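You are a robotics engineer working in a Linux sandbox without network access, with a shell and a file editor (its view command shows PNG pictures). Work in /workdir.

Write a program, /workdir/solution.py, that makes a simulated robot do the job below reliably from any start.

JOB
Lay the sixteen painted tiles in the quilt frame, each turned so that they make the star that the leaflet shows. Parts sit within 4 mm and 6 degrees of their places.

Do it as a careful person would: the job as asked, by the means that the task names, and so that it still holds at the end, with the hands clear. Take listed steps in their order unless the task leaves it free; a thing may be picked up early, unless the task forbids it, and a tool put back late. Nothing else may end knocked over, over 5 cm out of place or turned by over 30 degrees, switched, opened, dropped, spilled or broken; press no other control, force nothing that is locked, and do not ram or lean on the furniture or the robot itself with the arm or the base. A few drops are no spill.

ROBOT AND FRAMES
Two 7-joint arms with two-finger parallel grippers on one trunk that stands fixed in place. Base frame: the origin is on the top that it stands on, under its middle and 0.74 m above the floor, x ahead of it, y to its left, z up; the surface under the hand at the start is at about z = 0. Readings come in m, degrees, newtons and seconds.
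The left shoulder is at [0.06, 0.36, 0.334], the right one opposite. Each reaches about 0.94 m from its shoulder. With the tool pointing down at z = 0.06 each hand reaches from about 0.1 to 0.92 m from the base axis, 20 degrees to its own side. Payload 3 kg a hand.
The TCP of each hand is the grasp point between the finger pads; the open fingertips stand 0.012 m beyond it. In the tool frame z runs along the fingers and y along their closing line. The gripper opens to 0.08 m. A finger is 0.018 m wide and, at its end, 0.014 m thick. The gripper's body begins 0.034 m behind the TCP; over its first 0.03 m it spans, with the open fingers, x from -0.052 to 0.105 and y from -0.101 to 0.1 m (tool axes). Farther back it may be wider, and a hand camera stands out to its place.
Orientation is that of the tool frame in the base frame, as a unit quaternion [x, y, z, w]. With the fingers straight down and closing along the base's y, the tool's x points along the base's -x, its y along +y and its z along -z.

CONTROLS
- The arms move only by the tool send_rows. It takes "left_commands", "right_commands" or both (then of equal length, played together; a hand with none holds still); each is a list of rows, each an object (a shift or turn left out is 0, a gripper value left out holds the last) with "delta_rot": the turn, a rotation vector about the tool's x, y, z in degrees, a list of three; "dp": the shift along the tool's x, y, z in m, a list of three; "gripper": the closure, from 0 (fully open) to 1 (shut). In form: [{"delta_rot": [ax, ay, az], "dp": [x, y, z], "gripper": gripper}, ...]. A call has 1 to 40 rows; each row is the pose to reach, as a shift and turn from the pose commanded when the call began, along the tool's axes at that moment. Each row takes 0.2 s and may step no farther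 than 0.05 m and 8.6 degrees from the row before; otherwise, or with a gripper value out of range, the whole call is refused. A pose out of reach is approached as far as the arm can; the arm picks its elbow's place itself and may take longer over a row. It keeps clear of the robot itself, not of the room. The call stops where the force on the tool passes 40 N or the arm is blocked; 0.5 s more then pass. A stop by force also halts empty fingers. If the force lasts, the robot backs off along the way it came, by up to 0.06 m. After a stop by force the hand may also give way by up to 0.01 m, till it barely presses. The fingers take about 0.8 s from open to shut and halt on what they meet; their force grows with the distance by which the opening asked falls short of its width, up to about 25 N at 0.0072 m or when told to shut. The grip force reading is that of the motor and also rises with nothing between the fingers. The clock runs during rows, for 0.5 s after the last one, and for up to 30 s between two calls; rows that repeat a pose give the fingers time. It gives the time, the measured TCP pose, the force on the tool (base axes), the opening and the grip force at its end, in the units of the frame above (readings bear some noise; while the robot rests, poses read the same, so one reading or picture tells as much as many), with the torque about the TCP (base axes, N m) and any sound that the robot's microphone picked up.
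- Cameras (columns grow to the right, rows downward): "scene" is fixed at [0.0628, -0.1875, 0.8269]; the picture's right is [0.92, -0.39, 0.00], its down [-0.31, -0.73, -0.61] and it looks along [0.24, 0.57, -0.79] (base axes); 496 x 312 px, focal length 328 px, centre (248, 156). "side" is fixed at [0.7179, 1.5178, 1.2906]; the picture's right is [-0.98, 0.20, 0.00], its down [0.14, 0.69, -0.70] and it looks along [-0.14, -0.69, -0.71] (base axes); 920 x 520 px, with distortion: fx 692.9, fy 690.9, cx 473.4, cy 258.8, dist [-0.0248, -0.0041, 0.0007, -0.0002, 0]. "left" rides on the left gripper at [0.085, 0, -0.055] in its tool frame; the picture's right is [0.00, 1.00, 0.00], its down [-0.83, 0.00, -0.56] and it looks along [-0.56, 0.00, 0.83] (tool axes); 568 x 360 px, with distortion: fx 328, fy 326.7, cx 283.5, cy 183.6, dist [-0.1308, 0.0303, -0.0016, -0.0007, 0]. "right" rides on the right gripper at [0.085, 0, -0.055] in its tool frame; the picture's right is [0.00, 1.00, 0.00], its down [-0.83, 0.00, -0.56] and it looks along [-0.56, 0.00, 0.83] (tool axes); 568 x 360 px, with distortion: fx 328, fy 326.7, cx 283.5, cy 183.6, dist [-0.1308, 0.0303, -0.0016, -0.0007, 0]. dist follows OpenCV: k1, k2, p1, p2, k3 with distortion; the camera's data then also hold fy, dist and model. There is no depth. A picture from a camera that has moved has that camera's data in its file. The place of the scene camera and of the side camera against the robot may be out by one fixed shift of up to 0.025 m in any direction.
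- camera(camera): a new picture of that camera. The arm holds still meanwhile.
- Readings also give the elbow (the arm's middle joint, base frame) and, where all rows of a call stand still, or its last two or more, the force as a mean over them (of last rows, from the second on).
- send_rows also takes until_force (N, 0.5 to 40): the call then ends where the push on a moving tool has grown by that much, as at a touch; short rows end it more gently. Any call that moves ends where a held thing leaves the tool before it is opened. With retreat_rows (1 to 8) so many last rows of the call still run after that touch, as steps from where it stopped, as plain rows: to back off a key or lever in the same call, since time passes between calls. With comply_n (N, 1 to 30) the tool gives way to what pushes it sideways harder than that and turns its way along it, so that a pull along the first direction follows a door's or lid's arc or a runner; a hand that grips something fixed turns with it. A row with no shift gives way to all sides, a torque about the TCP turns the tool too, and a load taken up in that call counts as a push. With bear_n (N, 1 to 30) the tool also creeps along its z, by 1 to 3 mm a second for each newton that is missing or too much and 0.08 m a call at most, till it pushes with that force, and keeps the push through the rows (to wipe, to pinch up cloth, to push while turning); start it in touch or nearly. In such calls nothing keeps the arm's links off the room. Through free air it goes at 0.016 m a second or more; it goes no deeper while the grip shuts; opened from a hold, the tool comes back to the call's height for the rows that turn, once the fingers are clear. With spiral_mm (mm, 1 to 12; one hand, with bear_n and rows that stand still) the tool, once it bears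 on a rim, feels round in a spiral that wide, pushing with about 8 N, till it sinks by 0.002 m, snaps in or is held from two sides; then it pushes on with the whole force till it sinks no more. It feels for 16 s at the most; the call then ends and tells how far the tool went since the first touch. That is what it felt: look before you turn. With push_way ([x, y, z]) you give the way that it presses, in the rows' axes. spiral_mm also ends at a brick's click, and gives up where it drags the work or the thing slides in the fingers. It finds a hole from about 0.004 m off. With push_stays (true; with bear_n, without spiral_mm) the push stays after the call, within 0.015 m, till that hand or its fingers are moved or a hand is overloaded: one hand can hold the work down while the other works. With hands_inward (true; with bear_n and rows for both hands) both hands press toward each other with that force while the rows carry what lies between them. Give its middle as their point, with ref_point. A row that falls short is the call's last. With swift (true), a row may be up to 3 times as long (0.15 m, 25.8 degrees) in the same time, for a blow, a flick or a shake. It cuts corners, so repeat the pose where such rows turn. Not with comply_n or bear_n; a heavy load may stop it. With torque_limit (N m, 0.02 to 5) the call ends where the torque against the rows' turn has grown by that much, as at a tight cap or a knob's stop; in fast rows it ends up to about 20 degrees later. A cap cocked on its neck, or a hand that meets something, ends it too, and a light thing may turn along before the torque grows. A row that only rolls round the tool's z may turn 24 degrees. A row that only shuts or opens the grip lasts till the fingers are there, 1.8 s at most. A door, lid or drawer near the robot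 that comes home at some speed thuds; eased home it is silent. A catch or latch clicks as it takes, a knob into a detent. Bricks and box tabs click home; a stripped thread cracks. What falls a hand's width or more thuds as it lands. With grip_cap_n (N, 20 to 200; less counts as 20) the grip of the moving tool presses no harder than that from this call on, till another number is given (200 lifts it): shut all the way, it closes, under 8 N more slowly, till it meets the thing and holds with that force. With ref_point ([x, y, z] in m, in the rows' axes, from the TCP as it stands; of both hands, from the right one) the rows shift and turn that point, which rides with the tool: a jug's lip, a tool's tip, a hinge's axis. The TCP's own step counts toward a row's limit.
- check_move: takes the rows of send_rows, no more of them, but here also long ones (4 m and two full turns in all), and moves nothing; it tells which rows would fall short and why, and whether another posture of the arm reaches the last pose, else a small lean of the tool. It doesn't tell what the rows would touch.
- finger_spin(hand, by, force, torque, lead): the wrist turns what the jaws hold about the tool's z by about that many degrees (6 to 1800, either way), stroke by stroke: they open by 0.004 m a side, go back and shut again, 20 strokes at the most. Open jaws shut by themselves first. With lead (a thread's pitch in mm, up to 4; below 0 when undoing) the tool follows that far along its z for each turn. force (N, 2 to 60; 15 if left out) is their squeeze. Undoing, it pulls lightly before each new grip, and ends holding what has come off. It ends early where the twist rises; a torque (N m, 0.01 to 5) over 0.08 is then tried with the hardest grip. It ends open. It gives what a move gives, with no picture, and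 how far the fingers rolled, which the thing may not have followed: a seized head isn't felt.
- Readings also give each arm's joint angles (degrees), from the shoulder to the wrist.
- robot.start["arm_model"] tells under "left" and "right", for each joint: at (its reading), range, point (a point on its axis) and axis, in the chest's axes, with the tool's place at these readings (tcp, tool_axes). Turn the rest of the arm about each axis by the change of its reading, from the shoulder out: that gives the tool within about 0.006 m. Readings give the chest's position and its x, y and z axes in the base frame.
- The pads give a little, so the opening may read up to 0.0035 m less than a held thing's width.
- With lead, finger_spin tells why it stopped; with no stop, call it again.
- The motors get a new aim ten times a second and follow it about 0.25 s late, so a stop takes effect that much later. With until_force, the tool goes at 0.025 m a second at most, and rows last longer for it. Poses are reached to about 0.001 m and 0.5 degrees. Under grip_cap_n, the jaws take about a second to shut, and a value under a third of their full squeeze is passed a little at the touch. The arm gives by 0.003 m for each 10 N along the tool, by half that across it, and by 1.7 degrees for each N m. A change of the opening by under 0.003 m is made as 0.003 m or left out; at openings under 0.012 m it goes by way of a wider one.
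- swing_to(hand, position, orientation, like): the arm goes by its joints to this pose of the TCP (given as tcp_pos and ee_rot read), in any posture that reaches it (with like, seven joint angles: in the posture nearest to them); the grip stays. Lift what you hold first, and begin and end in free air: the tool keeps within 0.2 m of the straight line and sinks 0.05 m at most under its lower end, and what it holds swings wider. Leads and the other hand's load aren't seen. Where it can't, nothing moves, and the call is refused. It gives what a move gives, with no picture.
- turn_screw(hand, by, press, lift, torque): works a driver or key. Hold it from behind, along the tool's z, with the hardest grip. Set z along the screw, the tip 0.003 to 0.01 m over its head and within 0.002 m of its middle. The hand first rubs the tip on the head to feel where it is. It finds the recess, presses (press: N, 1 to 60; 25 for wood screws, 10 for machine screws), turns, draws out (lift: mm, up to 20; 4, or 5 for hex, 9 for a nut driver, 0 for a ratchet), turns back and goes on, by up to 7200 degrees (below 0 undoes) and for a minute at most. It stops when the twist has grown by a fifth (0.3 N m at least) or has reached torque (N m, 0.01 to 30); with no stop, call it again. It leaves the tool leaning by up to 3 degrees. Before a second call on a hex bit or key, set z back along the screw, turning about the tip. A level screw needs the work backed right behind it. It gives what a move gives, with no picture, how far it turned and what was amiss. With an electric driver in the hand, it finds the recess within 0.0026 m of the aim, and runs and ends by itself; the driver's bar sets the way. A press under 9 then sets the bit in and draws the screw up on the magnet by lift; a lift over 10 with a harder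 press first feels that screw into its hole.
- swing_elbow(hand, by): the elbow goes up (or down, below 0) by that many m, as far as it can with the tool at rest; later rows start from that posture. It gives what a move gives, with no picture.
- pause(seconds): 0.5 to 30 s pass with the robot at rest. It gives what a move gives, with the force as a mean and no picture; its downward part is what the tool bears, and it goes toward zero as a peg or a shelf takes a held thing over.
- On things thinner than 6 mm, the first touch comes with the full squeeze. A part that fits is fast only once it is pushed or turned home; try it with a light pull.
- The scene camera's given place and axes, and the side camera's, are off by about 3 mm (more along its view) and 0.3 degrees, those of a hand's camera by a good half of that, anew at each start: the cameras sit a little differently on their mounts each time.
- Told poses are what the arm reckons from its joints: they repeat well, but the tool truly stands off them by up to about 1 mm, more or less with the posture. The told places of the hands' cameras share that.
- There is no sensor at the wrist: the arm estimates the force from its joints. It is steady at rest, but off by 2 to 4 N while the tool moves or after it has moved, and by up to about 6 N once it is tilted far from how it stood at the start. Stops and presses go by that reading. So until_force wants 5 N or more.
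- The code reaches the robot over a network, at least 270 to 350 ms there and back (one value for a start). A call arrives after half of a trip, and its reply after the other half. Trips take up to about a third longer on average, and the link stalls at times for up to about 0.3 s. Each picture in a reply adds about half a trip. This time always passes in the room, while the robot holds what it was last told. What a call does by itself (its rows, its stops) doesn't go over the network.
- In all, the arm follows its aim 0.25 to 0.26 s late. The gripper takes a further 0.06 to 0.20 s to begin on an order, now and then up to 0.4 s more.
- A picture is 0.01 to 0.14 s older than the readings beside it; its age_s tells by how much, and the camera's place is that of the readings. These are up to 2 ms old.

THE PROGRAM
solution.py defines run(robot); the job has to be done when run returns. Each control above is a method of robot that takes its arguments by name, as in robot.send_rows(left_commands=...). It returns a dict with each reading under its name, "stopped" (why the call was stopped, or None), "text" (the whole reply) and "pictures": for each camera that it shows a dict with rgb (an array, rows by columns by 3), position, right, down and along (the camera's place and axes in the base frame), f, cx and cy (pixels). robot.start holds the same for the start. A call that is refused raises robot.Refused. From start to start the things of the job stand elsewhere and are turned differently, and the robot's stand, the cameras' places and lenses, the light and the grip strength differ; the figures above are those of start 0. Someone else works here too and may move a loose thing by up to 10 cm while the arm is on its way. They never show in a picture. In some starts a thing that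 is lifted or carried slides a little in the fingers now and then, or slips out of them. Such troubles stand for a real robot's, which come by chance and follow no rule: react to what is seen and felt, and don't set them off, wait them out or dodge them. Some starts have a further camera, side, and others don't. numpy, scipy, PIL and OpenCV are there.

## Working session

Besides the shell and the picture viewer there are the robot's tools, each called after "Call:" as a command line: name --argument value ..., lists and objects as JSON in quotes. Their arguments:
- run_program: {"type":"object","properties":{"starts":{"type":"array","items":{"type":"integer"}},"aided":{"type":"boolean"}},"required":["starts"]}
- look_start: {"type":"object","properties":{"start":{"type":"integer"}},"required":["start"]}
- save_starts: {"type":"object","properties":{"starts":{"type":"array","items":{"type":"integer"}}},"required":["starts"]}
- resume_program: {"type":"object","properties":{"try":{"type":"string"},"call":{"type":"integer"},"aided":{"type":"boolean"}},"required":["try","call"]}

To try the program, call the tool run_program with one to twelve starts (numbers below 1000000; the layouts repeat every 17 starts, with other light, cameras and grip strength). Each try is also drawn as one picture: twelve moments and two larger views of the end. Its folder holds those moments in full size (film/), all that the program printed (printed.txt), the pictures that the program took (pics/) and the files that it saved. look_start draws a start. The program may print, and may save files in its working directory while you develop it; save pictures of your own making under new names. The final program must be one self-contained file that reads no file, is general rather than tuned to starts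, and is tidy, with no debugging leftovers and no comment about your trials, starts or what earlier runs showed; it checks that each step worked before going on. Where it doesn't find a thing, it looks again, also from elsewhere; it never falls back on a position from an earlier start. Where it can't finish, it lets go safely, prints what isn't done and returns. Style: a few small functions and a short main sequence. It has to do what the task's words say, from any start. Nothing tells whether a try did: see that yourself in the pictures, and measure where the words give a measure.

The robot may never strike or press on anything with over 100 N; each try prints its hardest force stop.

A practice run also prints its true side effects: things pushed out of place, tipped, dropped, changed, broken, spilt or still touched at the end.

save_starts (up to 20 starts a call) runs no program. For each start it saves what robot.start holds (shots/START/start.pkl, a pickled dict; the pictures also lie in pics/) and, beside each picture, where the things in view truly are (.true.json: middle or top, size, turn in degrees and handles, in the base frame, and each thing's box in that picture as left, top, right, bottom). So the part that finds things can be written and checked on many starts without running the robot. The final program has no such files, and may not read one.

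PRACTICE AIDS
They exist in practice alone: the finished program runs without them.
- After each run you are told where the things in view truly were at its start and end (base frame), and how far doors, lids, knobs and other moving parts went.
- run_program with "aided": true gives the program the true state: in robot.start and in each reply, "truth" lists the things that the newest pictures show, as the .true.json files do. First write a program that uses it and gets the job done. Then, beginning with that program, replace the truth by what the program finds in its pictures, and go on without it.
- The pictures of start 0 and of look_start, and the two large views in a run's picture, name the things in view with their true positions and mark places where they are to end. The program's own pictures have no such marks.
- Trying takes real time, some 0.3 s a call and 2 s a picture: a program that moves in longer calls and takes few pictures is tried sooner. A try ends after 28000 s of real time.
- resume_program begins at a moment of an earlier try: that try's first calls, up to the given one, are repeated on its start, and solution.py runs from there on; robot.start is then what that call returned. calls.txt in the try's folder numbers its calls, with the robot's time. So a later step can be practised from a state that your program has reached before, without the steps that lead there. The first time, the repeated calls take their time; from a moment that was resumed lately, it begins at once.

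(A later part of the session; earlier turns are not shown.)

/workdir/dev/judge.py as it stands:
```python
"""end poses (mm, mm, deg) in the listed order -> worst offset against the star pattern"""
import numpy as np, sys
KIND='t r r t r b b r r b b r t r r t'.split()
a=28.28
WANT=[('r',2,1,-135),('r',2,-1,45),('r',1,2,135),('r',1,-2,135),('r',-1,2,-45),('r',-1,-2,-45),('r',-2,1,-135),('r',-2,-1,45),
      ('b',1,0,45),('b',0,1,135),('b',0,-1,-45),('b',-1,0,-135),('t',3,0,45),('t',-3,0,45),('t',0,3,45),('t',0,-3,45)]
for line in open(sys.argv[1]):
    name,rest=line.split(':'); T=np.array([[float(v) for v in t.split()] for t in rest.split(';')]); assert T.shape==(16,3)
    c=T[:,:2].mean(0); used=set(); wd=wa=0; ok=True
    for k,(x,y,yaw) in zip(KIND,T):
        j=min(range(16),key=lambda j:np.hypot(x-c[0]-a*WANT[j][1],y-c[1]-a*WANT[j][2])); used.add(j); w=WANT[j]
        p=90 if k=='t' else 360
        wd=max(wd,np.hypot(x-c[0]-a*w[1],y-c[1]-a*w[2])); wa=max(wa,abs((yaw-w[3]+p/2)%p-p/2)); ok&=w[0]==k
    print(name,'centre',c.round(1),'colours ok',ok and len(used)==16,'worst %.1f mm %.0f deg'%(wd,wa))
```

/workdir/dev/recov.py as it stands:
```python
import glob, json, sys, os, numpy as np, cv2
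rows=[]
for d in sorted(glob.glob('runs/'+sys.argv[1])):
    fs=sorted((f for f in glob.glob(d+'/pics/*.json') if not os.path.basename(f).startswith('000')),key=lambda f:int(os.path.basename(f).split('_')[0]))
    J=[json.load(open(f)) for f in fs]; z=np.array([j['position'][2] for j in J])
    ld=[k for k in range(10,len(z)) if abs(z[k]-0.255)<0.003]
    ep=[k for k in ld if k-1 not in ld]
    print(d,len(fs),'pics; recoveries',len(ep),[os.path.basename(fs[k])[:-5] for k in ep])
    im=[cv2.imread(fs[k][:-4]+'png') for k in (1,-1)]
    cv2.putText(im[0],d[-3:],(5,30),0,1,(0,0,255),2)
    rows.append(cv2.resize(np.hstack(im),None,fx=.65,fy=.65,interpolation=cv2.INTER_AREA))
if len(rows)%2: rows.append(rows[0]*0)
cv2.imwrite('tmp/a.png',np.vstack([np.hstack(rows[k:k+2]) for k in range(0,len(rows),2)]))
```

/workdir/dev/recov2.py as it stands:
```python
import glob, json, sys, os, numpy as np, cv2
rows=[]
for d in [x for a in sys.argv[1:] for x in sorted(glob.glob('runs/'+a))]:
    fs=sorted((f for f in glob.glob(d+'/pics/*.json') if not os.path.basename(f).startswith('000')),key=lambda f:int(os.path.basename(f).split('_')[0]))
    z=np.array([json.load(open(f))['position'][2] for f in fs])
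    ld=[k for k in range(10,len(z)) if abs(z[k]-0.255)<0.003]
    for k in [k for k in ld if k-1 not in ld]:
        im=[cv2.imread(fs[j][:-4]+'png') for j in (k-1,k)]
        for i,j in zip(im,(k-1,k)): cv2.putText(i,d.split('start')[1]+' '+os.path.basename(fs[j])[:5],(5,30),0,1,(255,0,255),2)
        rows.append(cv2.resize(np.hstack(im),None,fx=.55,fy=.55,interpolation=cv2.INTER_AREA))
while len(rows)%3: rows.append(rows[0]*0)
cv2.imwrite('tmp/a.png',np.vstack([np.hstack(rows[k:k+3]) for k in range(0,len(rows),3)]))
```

View /workdir/tmp/a.png

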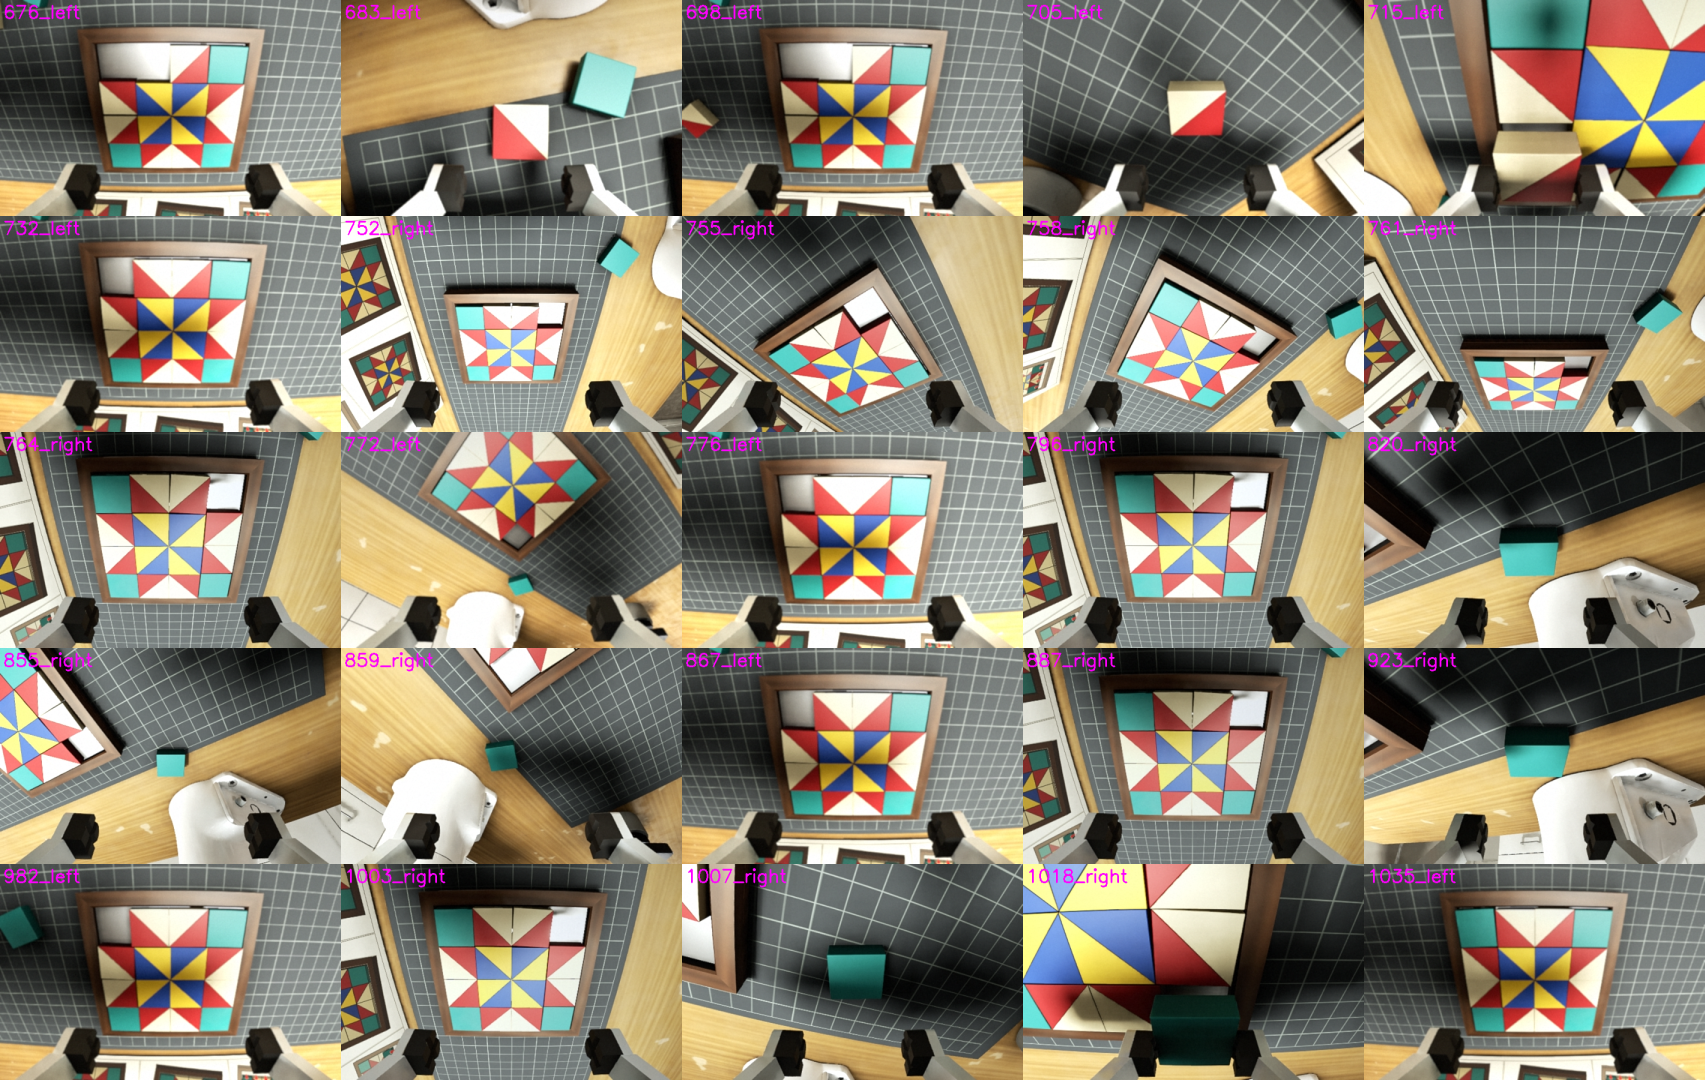

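Call:
run_program --starts '[534,7351,12888,40417,93006,150275,333333,481902,700019,918273]'

```text
start 534: the program ran to its end; ended at 1178 s after 659 calls; force stops 0; side effects: none; picture: runs/027_start534/film.png
truly, at the start (base frame, m): quilt tile middle [0.602, 0.426, 0.016], turned 149.0 degrees; quilt tile middle [0.245, 0.541, 0.008], turned -139.0 degrees; quilt tile middle [0.321, 0.07, 0.015], turned -30.0 degrees; quilt tile middle [0.267, 0.115, 0.016], turned -129.0 degrees; quilt tile middle [0.51, 0.463, 0.016], turned -99.0 degrees; quilt tile middle [0.281, 0.229, 0.016], turned -30.0 degrees; quilt tile middle [0.534, 0.736, 0.013], turned -147.0 degrees; quilt tile middle [0.659, 0.682, 0.013], turned -173.0 degrees; quilt tile middle [0.176, 0.422, 0.008], turned -29.0 degrees; quilt tile middle [0.728, 0.54, 0.016], turned -3.0 degrees; quilt tile middle [0.207, 0.189, 0.016], turned 46.0 degrees; quilt tile middle [0.427, 0.625, 0.013], turned -159.0 degrees; quilt tile middle [0.344, 0.132, 0.016], turned 57.0 degrees; quilt tile middle [0.605, 0.639, 0.016], turned 72.0 degrees; quilt tile middle [0.493, 0.559, 0.016], turned -48.0 degrees; quilt tile middle [0.183, 0.268, 0.016], turned -53.0 degrees
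truly, at the end (base frame, m): quilt tile middle [0.492, 0.373, 0.028], turned 135.0 degrees; quilt tile middle [0.351, 0.344, 0.028], turned 45.0 degrees; quilt tile middle [0.378, 0.43, 0.028], turned -45.0 degrees; quilt tile middle [0.405, 0.459, 0.028], turned -45.0 degrees; quilt tile middle [0.464, 0.345, 0.028], turned 45.0 degrees; quilt tile middle [0.407, 0.401, 0.028], turned 135.0 degrees; quilt tile middle [0.408, 0.344, 0.028], turned -45.0 degrees; quilt tile middle [0.435, 0.43, 0.028], turned 135.0 degrees; quilt tile middle [0.351, 0.401, 0.028], turned -135.0 degrees; quilt tile middle [0.436, 0.373, 0.028], turned 45.0 degrees; quilt tile middle [0.379, 0.373, 0.028], turned -135.0 degrees; quilt tile middle [0.436, 0.316, 0.028], turned 135.0 degrees; quilt tile middle [0.407, 0.288, 0.028], turned 45.0 degrees; quilt tile middle [0.379, 0.316, 0.028], turned -45.0 degrees; quilt tile middle [0.463, 0.402, 0.028], turned -135.0 degrees; quilt tile middle [0.322, 0.373, 0.028], turned -45.0 degrees
The star is laid.

start 7351: the program ran to its end; ended at 1189 s after 688 calls; force stops 0; side effects: none; picture: runs/027_start7351/film.png
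truly, at the start (base frame, m): quilt tile middle [0.602, 0.426, 0.016], turned 149.0 degrees; quilt tile middle [0.245, 0.541, 0.008], turned -139.0 degrees; quilt tile middle [0.321, 0.07, 0.015], turned -30.0 degrees; quilt tile middle [0.267, 0.115, 0.016], turned -129.0 degrees; quilt tile middle [0.51, 0.463, 0.016], turned -99.0 degrees; quilt tile middle [0.281, 0.229, 0.016], turned -30.0 degrees; quilt tile middle [0.534, 0.736, 0.013], turned -147.0 degrees; quilt tile middle [0.659, 0.682, 0.013], turned -173.0 degrees; quilt tile middle [0.176, 0.422, 0.008], turned -29.0 degrees; quilt tile middle [0.728, 0.54, 0.016], turned -3.0 degrees; quilt tile middle [0.207, 0.189, 0.016], turned 46.0 degrees; quilt tile middle [0.427, 0.625, 0.013], turned -159.0 degrees; quilt tile middle [0.344, 0.132, 0.016], turned 57.0 degrees; quilt tile middle [0.605, 0.639, 0.016], turned 72.0 degrees; quilt tile middle [0.493, 0.559, 0.016], turned -48.0 degrees; quilt tile middle [0.183, 0.268, 0.016], turned -53.0 degrees
truly, at the end (base frame, m): quilt tile middle [0.49, 0.373, 0.028], turned 135.0 degrees; quilt tile middle [0.376, 0.429, 0.028], turned -45.0 degrees; quilt tile middle [0.377, 0.315, 0.028], turned -45.0 degrees; quilt tile middle [0.405, 0.457, 0.028], turned -45.0 degrees; quilt tile middle [0.462, 0.345, 0.028], turned 44.0 degrees; quilt tile middle [0.405, 0.401, 0.028], turned 134.0 degrees; quilt tile middle [0.405, 0.344, 0.028], turned -45.0 degrees; quilt tile middle [0.349, 0.344, 0.028], turned 45.0 degrees; quilt tile middle [0.349, 0.4, 0.028], turned -135.0 degrees; quilt tile middle [0.433, 0.373, 0.028], turned 44.0 degrees; quilt tile middle [0.377, 0.372, 0.028], turned -135.0 degrees; quilt tile middle [0.434, 0.315, 0.028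], turned 135.0 degrees; quilt tile middle [0.405, 0.286, 0.028], turned 45.0 degrees; quilt tile middle [0.434, 0.429, 0.028], turned 135.0 degrees; quilt tile middle [0.462, 0.401, 0.028], turned -135.0 degrees; quilt tile middle [0.32, 0.372, 0.028], turned -45.0 degrees
The star is laid.

start 12888: the program ran to its end; ended at 1074 s after 658 calls; force stops 0; side effects: none; picture: runs/027_start12888/film.png
truly, at the start (base frame, m): quilt tile middle [0.75, 0.476, 0.016], turned 105.0 degrees; quilt tile middle [0.22, 0.272, 0.013], turned -139.0 degrees; quilt tile middle [0.415, 0.145, 0.016], turned -155.0 degrees; quilt tile middle [0.375, 0.089, 0.016], turned 12.0 degrees; quilt tile middle [0.663, 0.489, 0.016], turned -135.0 degrees; quilt tile middle [0.441, 0.272, 0.016], turned 121.0 degrees; quilt tile middle [0.628, 0.674, 0.015], turned -23.0 degrees; quilt tile middle [0.878, 0.507, 0.016], turned 27.0 degrees; quilt tile middle [0.336, 0.4, 0.013], turned 162.0 degrees; quilt tile middle [0.791, 0.659, 0.016], turned 39.0 degrees; quilt tile middle [0.286, 0.135, 0.016], turned -157.0 degrees; quilt tile middle [0.704, 0.749, 0.015], turned -153.0 degrees; quilt tile middle [0.52, 0.167, 0.016], turned 42.0 degrees; quilt tile middle [0.827, 0.582, 0.016], turned 8.0 degrees; quilt tile middle [0.489, 0.554, 0.013], turned 111.0 degrees; quilt tile middle [0.237, 0.376, 0.008], turned 98.0 degrees
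truly, at the end (base frame, m): quilt tile middle [0.547, 0.288, 0.028], turned 135.0 degrees; quilt tile middle [0.49, 0.402, 0.028], turned -135.0 degrees; quilt tile middle [0.604, 0.402, 0.028], turned -135.0 degrees; quilt tile middle [0.547, 0.459, 0.028], turned 45.0 degrees; quilt tile middle [0.576, 0.316, 0.028], turned 134.0 degrees; quilt tile middle [0.576, 0.373, 0.028], turned 45.0 degrees; quilt tile middle [0.548, 0.345, 0.028], turned -45.0 degrees; quilt tile middle [0.519, 0.431, 0.028], turned -45.0 degrees; quilt tile middle [0.49, 0.344, 0.028], turned 44.0 degrees; quilt tile middle [0.547, 0.402, 0.028], turned 135.0 degrees; quilt tile middle [0.519, 0.374, 0.028], turned -136.0 degrees; quilt tile middle [0.576, 0.43, 0.028], turned 135.0 degrees; quilt tile middle [0.632, 0.374, 0.028], turned 45.0 degrees; quilt tile middle [0.519, 0.317, 0.028], turned -45.0 degrees; quilt tile middle [0.605, 0.345, 0.028], turned 45.0 degrees; quilt tile middle [0.461, 0.374, 0.028], turned 135.0 degrees
The star is laid.

start 40417: the program ran to its end; ended at 1039 s after 601 calls; force stops 0; side effects: none; picture: runs/027_start40417/film.png
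truly, at the start (base frame, m): quilt tile middle [0.667, 0.405, 0.016], turned 136.0 degrees; quilt tile middle [0.194, 0.28, 0.008], turned 139.0 degrees; quilt tile middle [0.267, -0.006, 0.016], turned -145.0 degrees; quilt tile middle [0.39, 0.018, 0.016], turned 167.0 degrees; quilt tile middle [0.561, 0.407, 0.016], turned -34.0 degrees; quilt tile middle [0.345, 0.208, 0.016], turned 91.0 degrees; quilt tile middle [0.539, 0.526, 0.016], turned -160.0 degrees; quilt tile middle [0.757, 0.469, 0.016], turned -114.0 degrees; quilt tile middle [0.354, 0.406, 0.014], turned 117.0 degrees; quilt tile middle [0.648, 0.474, 0.016], turned 43.0 degrees; quilt tile middle [0.299, 0.134, 0.016], turned 58.0 degrees; quilt tile middle [0.523, 0.664, 0.008], turned 38.0 degrees; quilt tile middle [0.433, 0.121, 0.016], turned 73.0 degrees; quilt tile middle [0.713, 0.569, 0.016], turned -131.0 degrees; quilt tile middle [0.433, 0.487, 0.014], turned 9.0 degrees; quilt tile middle [0.185, 0.17, 0.016], turned 139.0 degrees
truly, at the end (base frame, m): quilt tile middle [0.562, 0.302, 0.028], turned 135.0 degrees; quilt tile middle [0.42, 0.332, 0.028], turned -135.0 degrees; quilt tile middle [0.448, 0.36, 0.028], turned -45.0 degrees; quilt tile middle [0.476, 0.388, 0.028], turned 135.0 degrees; quilt tile middle [0.534, 0.274, 0.028], turned 45.0 degrees; quilt tile middle [0.505, 0.302, 0.028], turned 45.0 degrees; quilt tile middle [0.477, 0.331, 0.028], turned 135.0 degrees; quilt tile middle [0.505, 0.246, 0.028], turned 135.0 degrees; quilt tile middle [0.505, 0.359, 0.028], turned 135.0 degrees; quilt tile middle [0.448, 0.302, 0.028], turned -135.0 degrees; quilt tile middle [0.477, 0.274, 0.028], turned -45.0 degrees; quilt tile middle [0.448, 0.245, 0.028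], turned -46.0 degrees; quilt tile middle [0.476, 0.217, 0.028], turned 44.0 degrees; quilt tile middle [0.42, 0.274, 0.028], turned 44.0 degrees; quilt tile middle [0.533, 0.331, 0.028], turned -135.0 degrees; quilt tile middle [0.392, 0.303, 0.028], turned -135.0 degrees
The star is laid.

start 93006: the program ran to its end; ended at 1156 s after 689 calls; force stops 0; side effects: none; picture: runs/027_start93006/film.png
truly, at the start (base frame, m): quilt tile middle [0.58, 0.29, 0.016], turned 135.0 degrees; quilt tile middle [0.319, 0.344, 0.016], turned -161.0 degrees; quilt tile middle [0.153, -0.023, 0.016], turned 2.0 degrees; quilt tile middle [0.233, 0.059, 0.016], turned -41.0 degrees; quilt tile middle [0.523, 0.33, 0.016], turned 180.0 degrees; quilt tile middle [0.286, 0.105, 0.016], turned -63.0 degrees; quilt tile middle [0.607, 0.53, 0.016], turned -90.0 degrees; quilt tile middle [0.635, 0.345, 0.016], turned 41.0 degrees; quilt tile middle [0.044, 0.16, 0.008], turned 122.0 degrees; quilt tile middle [0.673, 0.424, 0.016], turned -154.0 degrees; quilt tile middle [0.293, -0.084, 0.016], turned 159.0 degrees; quilt tile middle [0.466, 0.501, 0.016], turned 6.0 degrees; quilt tile middle [0.378, 0.021, 0.016], turned 33.0 degrees; quilt tile middle [0.704, 0.363, 0.016], turned 109.0 degrees; quilt tile middle [0.508, 0.558, 0.014], turned 43.0 degrees; quilt tile middle [0.196, 0.2, 0.016], turned 170.0 degrees
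truly, at the end (base frame, m): quilt tile middle [0.492, 0.232, 0.028], turned 136.0 degrees; quilt tile middle [0.378, 0.288, 0.028], turned -46.0 degrees; quilt tile middle [0.435, 0.289, 0.028], turned 135.0 degrees; quilt tile middle [0.407, 0.146, 0.028], turned 45.0 degrees; quilt tile middle [0.463, 0.203, 0.028], turned 45.0 degrees; quilt tile middle [0.436, 0.232, 0.028], turned 45.0 degrees; quilt tile middle [0.407, 0.204, 0.028], turned -45.0 degrees; quilt tile middle [0.435, 0.174, 0.028], turned 136.0 degrees; quilt tile middle [0.349, 0.26, 0.028], turned -135.0 degrees; quilt tile middle [0.407, 0.26, 0.028], turned 135.0 degrees; quilt tile middle [0.378, 0.232, 0.028], turned -135.0 degrees; quilt tile middle [0.463, 0.261, 0.028], turned -135.0 degrees; quilt tile middle [0.406, 0.317, 0.028], turned 45.0 degrees; quilt tile middle [0.351, 0.203, 0.028], turned 45.0 degrees; quilt tile middle [0.379, 0.175, 0.028], turned -45.0 degrees; quilt tile middle [0.321, 0.23, 0.028], turned -135.0 degrees
The star is laid.

start 150275: the program ran to its end; ended at 1066 s after 605 calls; force stops 0; side effects: none; picture: runs/027_start150275/film.png
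truly, at the start (base frame, m): quilt tile middle [0.387, 0.191, 0.016], turned 115.0 degrees; quilt tile middle [0.404, 0.432, 0.016], turned 175.0 degrees; quilt tile middle [0.35, 0.036, 0.016], turned 180.0 degrees; quilt tile middle [0.205, 0.016, 0.013], turned -143.0 degrees; quilt tile middle [0.617, 0.477, 0.016], turned 53.0 degrees; quilt tile middle [0.329, 0.152, 0.016], turned -132.0 degrees; quilt tile middle [0.53, 0.592, 0.013], turned -91.0 degrees; quilt tile middle [0.771, 0.364, 0.013], turned 169.0 degrees; quilt tile middle [0.257, 0.397, 0.008], turned 51.0 degrees; quilt tile middle [0.724, 0.57, 0.016], turned 138.0 degrees; quilt tile middle [0.281, 0.007, 0.016], turned 118.0 degrees; quilt tile middle [0.654, 0.592, 0.016], turned -163.0 degrees; quilt tile middle [0.417, 0.127, 0.016], turned 130.0 degrees; quilt tile middle [0.759, 0.508, 0.016], turned 8.0 degrees; quilt tile middle [0.471, 0.53, 0.013], turned -115.0 degrees; quilt tile middle [0.17, 0.218, 0.014], turned -139.0 degrees
truly, at the end (base frame, m): quilt tile middle [0.563, 0.302, 0.028], turned 135.0 degrees; quilt tile middle [0.534, 0.274, 0.028], turned 45.0 degrees; quilt tile middle [0.42, 0.272, 0.028], turned 45.0 degrees; quilt tile middle [0.476, 0.388, 0.028], turned -45.0 degrees; quilt tile middle [0.534, 0.33, 0.028], turned -135.0 degrees; quilt tile middle [0.505, 0.302, 0.028], turned 45.0 degrees; quilt tile middle [0.477, 0.273, 0.028], turned -45.0 degrees; quilt tile middle [0.448, 0.359, 0.028], turned -45.0 degrees; quilt tile middle [0.421, 0.33, 0.028], turned -135.0 degrees; quilt tile middle [0.477, 0.33, 0.028], turned 135.0 degrees; quilt tile middle [0.449, 0.301, 0.028], turned -135.0 degrees; quilt tile middle [0.505, 0.358, 0.028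], turned 135.0 degrees; quilt tile middle [0.477, 0.217, 0.028], turned 135.0 degrees; quilt tile middle [0.449, 0.245, 0.028], turned -45.0 degrees; quilt tile middle [0.506, 0.245, 0.028], turned 135.0 degrees; quilt tile middle [0.392, 0.301, 0.028], turned -45.0 degrees
The star is laid.

start 333333: the program ran to its end; ended at 1171 s after 722 calls; force stops 0; side effects: none; picture: runs/027_start333333/film.png
truly, at the start (base frame, m): quilt tile middle [0.587, 0.27, 0.016], turned -137.0 degrees; quilt tile middle [0.205, 0.256, 0.014], turned -38.0 degrees; quilt tile middle [0.23, -0.098, 0.016], turned -131.0 degrees; quilt tile middle [0.27, 0.003, 0.016], turned 11.0 degrees; quilt tile middle [0.511, 0.327, 0.016], turned -167.0 degrees; quilt tile middle [0.289, 0.115, 0.016], turned 49.0 degrees; quilt tile middle [0.29, 0.384, 0.008], turned -177.0 degrees; quilt tile middle [0.615, 0.399, 0.016], turned -51.0 degrees; quilt tile middle [0.13, 0.044, 0.016], turned 11.0 degrees; quilt tile middle [0.701, 0.296, 0.013], turned -123.0 degrees; quilt tile middle [0.173, -0.05, 0.016], turned -76.0 degrees; quilt tile middle [0.435, 0.397, 0.016], turned -165.0 degrees; quilt tile middle [0.383, 0.036, 0.016], turned 116.0 degrees; quilt tile middle [0.709, 0.484, 0.013], turned 13.0 degrees; quilt tile middle [0.537, 0.531, 0.016], turned -21.0 degrees; quilt tile middle [0.115, 0.175, 0.013], turned 129.0 degrees
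truly, at the end (base frame, m): quilt tile middle [0.491, 0.232, 0.028], turned -135.0 degrees; quilt tile middle [0.348, 0.26, 0.028], turned -135.0 degrees; quilt tile middle [0.377, 0.288, 0.028], turned -45.0 degrees; quilt tile middle [0.405, 0.317, 0.028], turned 45.0 degrees; quilt tile middle [0.463, 0.204, 0.028], turned 45.0 degrees; quilt tile middle [0.433, 0.231, 0.028], turned 45.0 degrees; quilt tile middle [0.377, 0.231, 0.028], turned -135.0 degrees; quilt tile middle [0.462, 0.26, 0.028], turned -135.0 degrees; quilt tile middle [0.434, 0.288, 0.028], turned 135.0 degrees; quilt tile middle [0.406, 0.26, 0.028], turned 135.0 degrees; quilt tile middle [0.404, 0.202, 0.028], turned -45.0 degrees; quilt tile middle [0.434, 0.175, 0.028], turned 135.0 degrees; quilt tile middle [0.405, 0.146, 0.028], turned 135.0 degrees; quilt tile middle [0.348, 0.203, 0.028], turned 45.0 degrees; quilt tile middle [0.376, 0.174, 0.028], turned -45.0 degrees; quilt tile middle [0.32, 0.231, 0.028], turned -135.0 degrees
The star is laid.

start 481902: the program ran to its end; ended at 1195 s after 741 calls; force stops 0; side effects: none; picture: runs/027_start481902/film.png
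truly, at the start (base frame, m): quilt tile middle [0.597, 0.297, 0.016], turned 156.0 degrees; quilt tile middle [0.186, 0.234, 0.014], turned -62.0 degrees; quilt tile middle [0.148, -0.048, 0.016], turned 104.0 degrees; quilt tile middle [0.213, 0.086, 0.016], turned 96.0 degrees; quilt tile middle [0.522, 0.348, 0.016], turned -135.0 degrees; quilt tile middle [0.272, 0.121, 0.016], turned 39.0 degrees; quilt tile middle [0.573, 0.539, 0.016], turned 133.0 degrees; quilt tile middle [0.721, 0.431, 0.016], turned 21.0 degrees; quilt tile middle [0.108, 0.083, 0.016], turned 48.0 degrees; quilt tile middle [0.663, 0.324, 0.016], turned -110.0 degrees; quilt tile middle [0.321, -0.071, 0.015], turned -120.0 degrees; quilt tile middle [0.4, 0.452, 0.014], turned -2.0 degrees; quilt tile middle [0.319, 0.039, 0.016], turned -117.0 degrees; quilt tile middle [0.68, 0.501, 0.015], turned 9.0 degrees; quilt tile middle [0.339, 0.583, 0.008], turned -72.0 degrees; quilt tile middle [0.06, 0.194, 0.008], turned -1.0 degrees
truly, at the end (base frame, m): quilt tile middle [0.491, 0.232, 0.028], turned 135.0 degrees; quilt tile middle [0.348, 0.26, 0.028], turned -134.0 degrees; quilt tile middle [0.462, 0.26, 0.028], turned -135.0 degrees; quilt tile middle [0.405, 0.317, 0.028], turned 135.0 degrees; quilt tile middle [0.434, 0.175, 0.028], turned 134.0 degrees; quilt tile middle [0.434, 0.231, 0.028], turned 44.0 degrees; quilt tile middle [0.406, 0.259, 0.028], turned 134.0 degrees; quilt tile middle [0.376, 0.174, 0.028], turned -45.0 degrees; quilt tile middle [0.434, 0.288, 0.028], turned 135.0 degrees; quilt tile middle [0.405, 0.203, 0.028], turned -46.0 degrees; quilt tile middle [0.377, 0.231, 0.028], turned -136.0 degrees; quilt tile middle [0.463, 0.203, 0.028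], turned 44.0 degrees; quilt tile middle [0.406, 0.147, 0.028], turned -135.0 degrees; quilt tile middle [0.349, 0.203, 0.028], turned 45.0 degrees; quilt tile middle [0.377, 0.288, 0.028], turned -44.0 degrees; quilt tile middle [0.32, 0.231, 0.028], turned 135.0 degrees
The star is laid.

start 700019: the program ran to its end; ended at 1154 s after 654 calls; force stops 0; side effects: none; picture: runs/027_start700019/film.png
truly, at the start (base frame, m): quilt tile middle [0.58, 0.29, 0.016], turned 135.0 degrees; quilt tile middle [0.199, 0.228, 0.016], turned 100.0 degrees; quilt tile middle [0.295, -0.073, 0.016], turned -81.0 degrees; quilt tile middle [0.14, 0.03, 0.016], turned 107.0 degrees; quilt tile middle [0.522, 0.348, 0.016], turned -135.0 degrees; quilt tile middle [0.288, 0.115, 0.016], turned 49.0 degrees; quilt tile middle [0.573, 0.593, 0.016], turned -36.0 degrees; quilt tile middle [0.573, 0.409, 0.016], turned 3.0 degrees; quilt tile middle [0.263, 0.391, 0.008], turned 121.0 degrees; quilt tile middle [0.701, 0.443, 0.016], turned -122.0 degrees; quilt tile middle [0.165, -0.035, 0.016], turned 132.0 degrees; quilt tile middle [0.493, 0.491, 0.016], turned 10.0 degrees; quilt tile middle [0.338, 0.024, 0.016], turned 124.0 degrees; quilt tile middle [0.637, 0.496, 0.016], turned 13.0 degrees; quilt tile middle [0.333, 0.467, 0.008], turned -14.0 degrees; quilt tile middle [0.126, 0.174, 0.014], turned -116.0 degrees
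truly, at the end (base frame, m): quilt tile middle [0.491, 0.231, 0.028], turned 135.0 degrees; quilt tile middle [0.348, 0.26, 0.028], turned -135.0 degrees; quilt tile middle [0.349, 0.202, 0.028], turned 45.0 degrees; quilt tile middle [0.407, 0.316, 0.028], turned -136.0 degrees; quilt tile middle [0.463, 0.202, 0.028], turned 44.0 degrees; quilt tile middle [0.435, 0.231, 0.028], turned 44.0 degrees; quilt tile middle [0.406, 0.203, 0.028], turned -46.0 degrees; quilt tile middle [0.463, 0.259, 0.028], turned -135.0 degrees; quilt tile middle [0.376, 0.289, 0.028], turned -45.0 degrees; quilt tile middle [0.377, 0.231, 0.028], turned -136.0 degrees; quilt tile middle [0.406, 0.26, 0.028], turned 134.0 degrees; quilt tile middle [0.378, 0.175, 0.028], turned -45.0 degrees; quilt tile middle [0.405, 0.146, 0.028], turned 135.0 degrees; quilt tile middle [0.435, 0.288, 0.028], turned 135.0 degrees; quilt tile middle [0.434, 0.174, 0.028], turned 135.0 degrees; quilt tile middle [0.32, 0.232, 0.028], turned -45.0 degrees
The star is laid.

start 918273: the program ran to its end; ended at 1157 s after 665 calls; force stops 0; side effects: none; picture: runs/027_start918273/film.png
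truly, at the start (base frame, m): quilt tile middle [0.595, 0.269, 0.016], turned -133.0 degrees; quilt tile middle [0.211, 0.218, 0.016], turned -132.0 degrees; quilt tile middle [0.232, -0.079, 0.016], turned 144.0 degrees; quilt tile middle [0.249, 0.047, 0.016], turned -175.0 degrees; quilt tile middle [0.651, 0.303, 0.016], turned 9.0 degrees; quilt tile middle [0.289, 0.115, 0.016], turned 49.0 degrees; quilt tile middle [0.536, 0.598, 0.013], turned 103.0 degrees; quilt tile middle [0.634, 0.436, 0.016], turned 100.0 degrees; quilt tile middle [0.112, 0.03, 0.016], turned 174.0 degrees; quilt tile middle [0.612, 0.367, 0.016], turned 60.0 degrees; quilt tile middle [0.18, -0.037, 0.016], turned 31.0 degrees; quilt tile middle [0.573, 0.52, 0.016], turned -8.0 degrees; quilt tile middle [0.33, 0.004, 0.016], turned 143.0 degrees; quilt tile middle [0.712, 0.401, 0.016], turned -144.0 degrees; quilt tile middle [0.252, 0.388, 0.008], turned -159.0 degrees; quilt tile middle [0.13, 0.165, 0.016], turned -158.0 degrees
truly, at the end (base frame, m): quilt tile middle [0.491, 0.232, 0.028], turned -135.0 degrees; quilt tile middle [0.377, 0.288, 0.028], turned -45.0 degrees; quilt tile middle [0.434, 0.288, 0.028], turned 135.0 degrees; quilt tile middle [0.406, 0.146, 0.028], turned -136.0 degrees; quilt tile middle [0.463, 0.203, 0.028], turned 45.0 degrees; quilt tile middle [0.434, 0.231, 0.028], turned 45.0 degrees; quilt tile middle [0.406, 0.259, 0.028], turned 135.0 degrees; quilt tile middle [0.435, 0.175, 0.028], turned 135.0 degrees; quilt tile middle [0.349, 0.202, 0.028], turned 44.0 degrees; quilt tile middle [0.406, 0.202, 0.028], turned -45.0 degrees; quilt tile middle [0.377, 0.23, 0.028], turned -135.0 degrees; quilt tile middle [0.377, 0.174,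 0.028], turned -46.0 degrees; quilt tile middle [0.406, 0.316, 0.028], turned 135.0 degrees; quilt tile middle [0.462, 0.259, 0.028], turned -135.0 degrees; quilt tile middle [0.35, 0.259, 0.028], turned -135.0 degrees; quilt tile middle [0.32, 0.23, 0.028], turned -45.0 degrees
The star is laid.
```

```bash
cd /workdir; cat > tmp/ends3.txt <<'P'
534: 492 373 135;351 344 45;378 430 -45;405 459 -45;464 345 45;407 401 135;408 344 -45;435 430 135;351 401 -135;436 373 45;379 373 -135;436 316 135;407 288 45;379 316 -45;463 402 -135;322 373 -45
7351: 490 373 135;376 429 -45;377 315 -45;405 457 -45;462 345 44;405 401 134;405 344 -45;349 344 45;349 400 -135;433 373 44;377 372 -135;434 315 135;405 286 45;434 429 135;462 401 -135;320 372 -45
12888: 547 288 135;490 402 -135;604 402 -135;547 459 45;576 316 134;576 373 45;548 345 -45;519 431 -45;490 344 44;547 402 135;519 374 -136;576 430 135;632 374 45;519 317 -45;605 345 45;461 374 135
40417: 562 302 135;420 332 -135;448 360 -45;476 388 135;534 274 45;505 302 45;477 331 135;505 246 135;505 359 135;448 302 -135;477 274 -45;448 245 -46;476 217 44;420 274 44;533 331 -135;392 303 -135
93006: 492 232 136;378 288 -46;435 289 135;407 146 45;463 203 45;436 232 45;407 204 -45;435 174 136;349 260 -135;407 260 135;378 232 -135;463 261 -135;406 317 45;351 203 45;379 175 -45;321 230 -135
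150275: 563 302 135;534 274 45;420 272 45;476 388 -45;534 330 -135;505 302 45;477 273 -45;448 359 -45;421 330 -135;477 330 135;449 301 -135;505 358 135;477 217 135;449 245 -45;506 245 135;392 301 -45
333333: 491 232 -135;348 260 -135;377 288 -45;405 317 45;463 204 45;433 231 45;377 231 -135;462 260 -135;434 288 135;406 260 135;404 202 -45;434 175 135;405 146 135;348 203 45;376 174 -45;320 231 -135
481902: 491 232 135;348 260 -134;462 260 -135;405 317 135;434 175 134;434 231 44;406 259 134;376 174 -45;434 288 135;405 203 -46;377 231 -136;463 203 44;406 147 -135;349 203 45;377 288 -44;320 231 135
700019: 491 231 135;348 260 -135;349 202 45;407 316 -136;463 202 44;435 231 44;406 203 -46;463 259 -135;376 289 -45;377 231 -136;406 260 134;378 175 -45;405 146 135;435 288 135;434 174 135;320 232 -45
918273: 491 232 -135;377 288 -45;434 288 135;406 146 -136;463 203 45;434 231 45;406 259 135;435 175 135;349 202 44;406 202 -45;377 230 -135;377 174 -46;406 316 135;462 259 -135;350 259 -135;320 230 -45
P
python3 dev/judge.py tmp/ends3.txt; python3 dev/recov.py '027*'; cp tmp/a.png tmp/b.png; python3 dev/recov2.py '027*'; md5sum solution.py runs/027_start534/solution.py; grep -nE "open\(|truth|DEBUG|pickle|imwrite" solution.py
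```

```text
534 centre [407.1 373. ] colours ok True worst 2.4 mm 0 deg
7351 centre [405.2 372.2] colours ok True worst 1.4 mm 1 deg
12888 centre [547.2 373.5] colours ok True worst 1.5 mm 1 deg
40417 centre [476.6 302.5] colours ok True worst 1.2 mm 1 deg
93006 centre [406.7 231.6] colours ok True worst 1.8 mm 1 deg
150275 centre [477.1 301.7] colours ok True worst 1.8 mm 0 deg
333333 centre [405.2 231.4] colours ok True worst 1.6 mm 0 deg
481902 centre [405.4 231.4] colours ok True worst 1.4 mm 1 deg
700019 centre [405.8 231.2] colours ok True worst 2.0 mm 1 deg
918273 centre [405.8 230.9] colours ok True worst 1.3 mm 1 deg
runs/027_start12888 75 pics; recoveries 0 []
runs/027_start150275 69 pics; recoveries 0 []
runs/027_start333333 83 pics; recoveries 2 ['415_left', '508_left']
runs/027_start40417 65 pics; recoveries 0 []
runs/027_start481902 85 pics; recoveries 2 ['098_left', '240_left']
runs/027_start534 72 pics; recoveries 0 []
runs/027_start700019 71 pics; recoveries 0 []
runs/027_start7351 79 pics; recoveries 1 ['640_left']
runs/027_start918273 74 pics; recoveries 1 ['445_left']
runs/027_start93006 78 pics; recoveries 1 ['461_left']
93bcab51490b75381e0c0db2fc6211cd  solution.py
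93bcab51490b75381e0c0db2fc6211cd  runs/027_start534/solution.py
```

View /workdir/tmp/b.png

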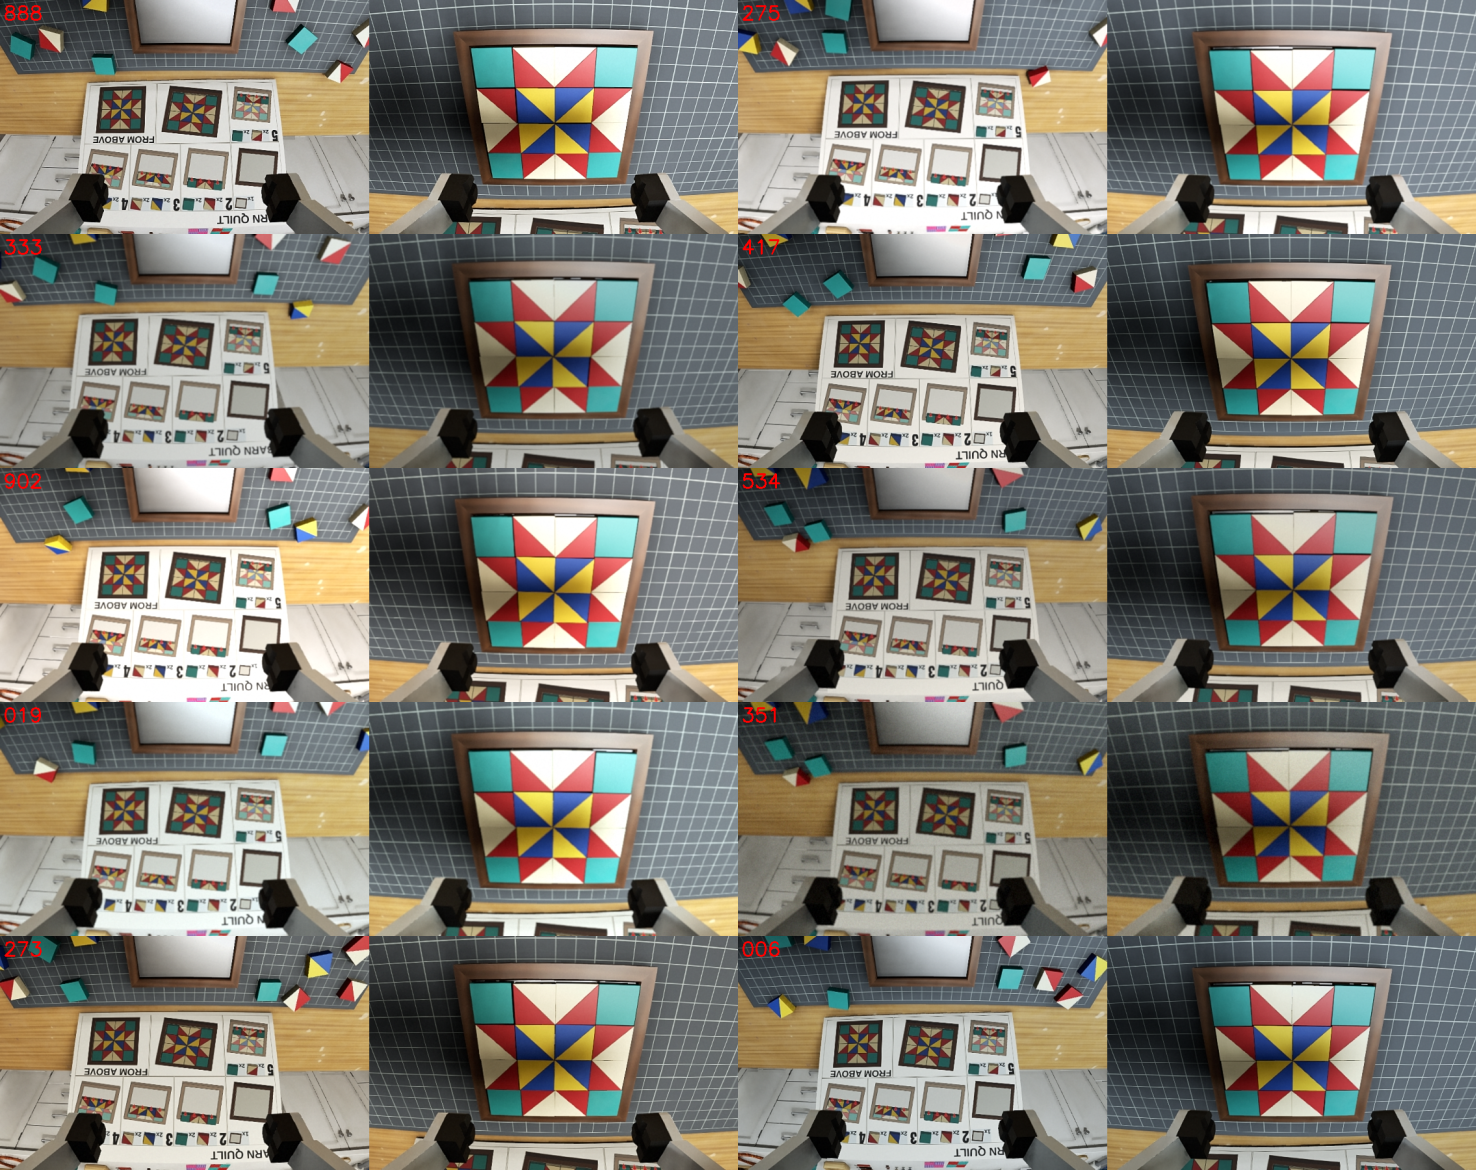

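View /workdir/tmp/a.png

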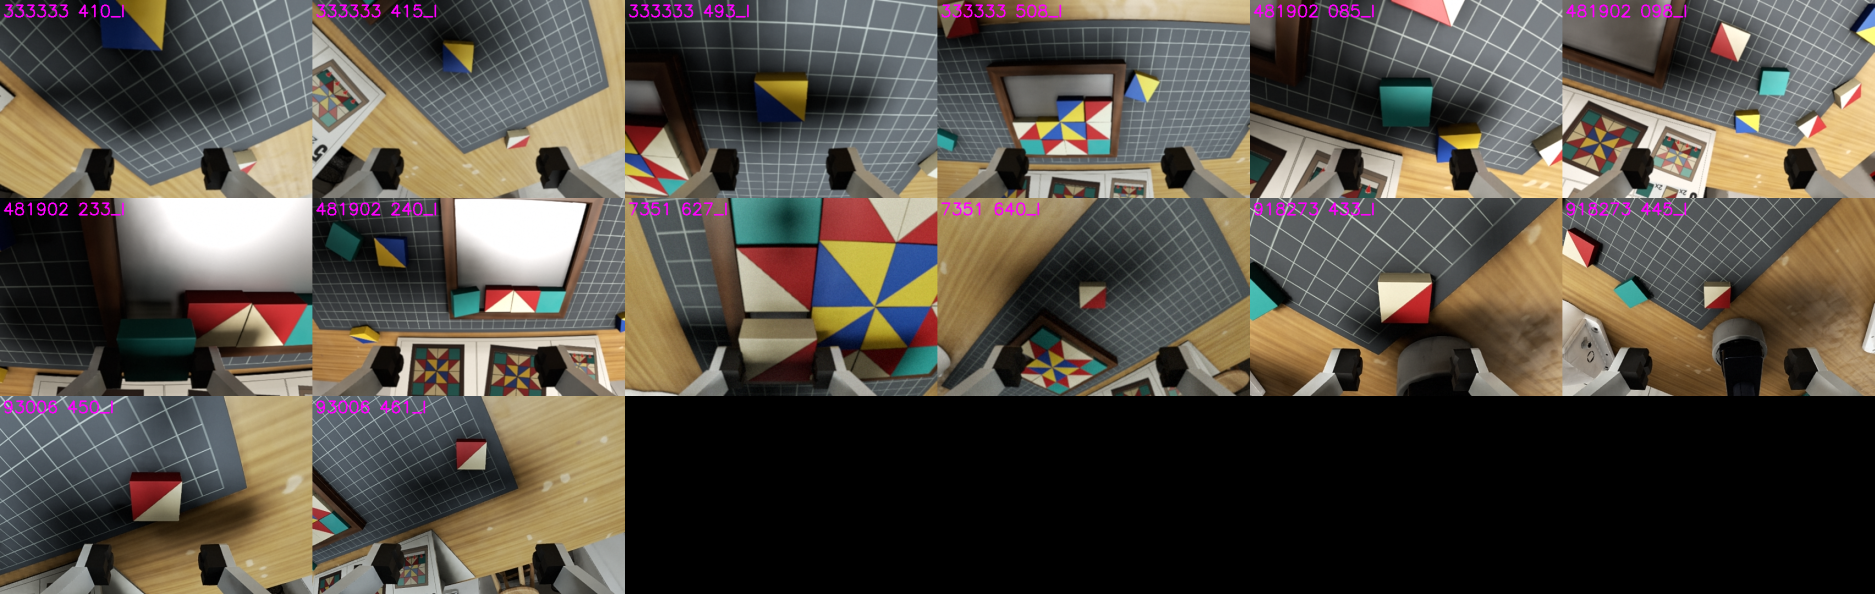

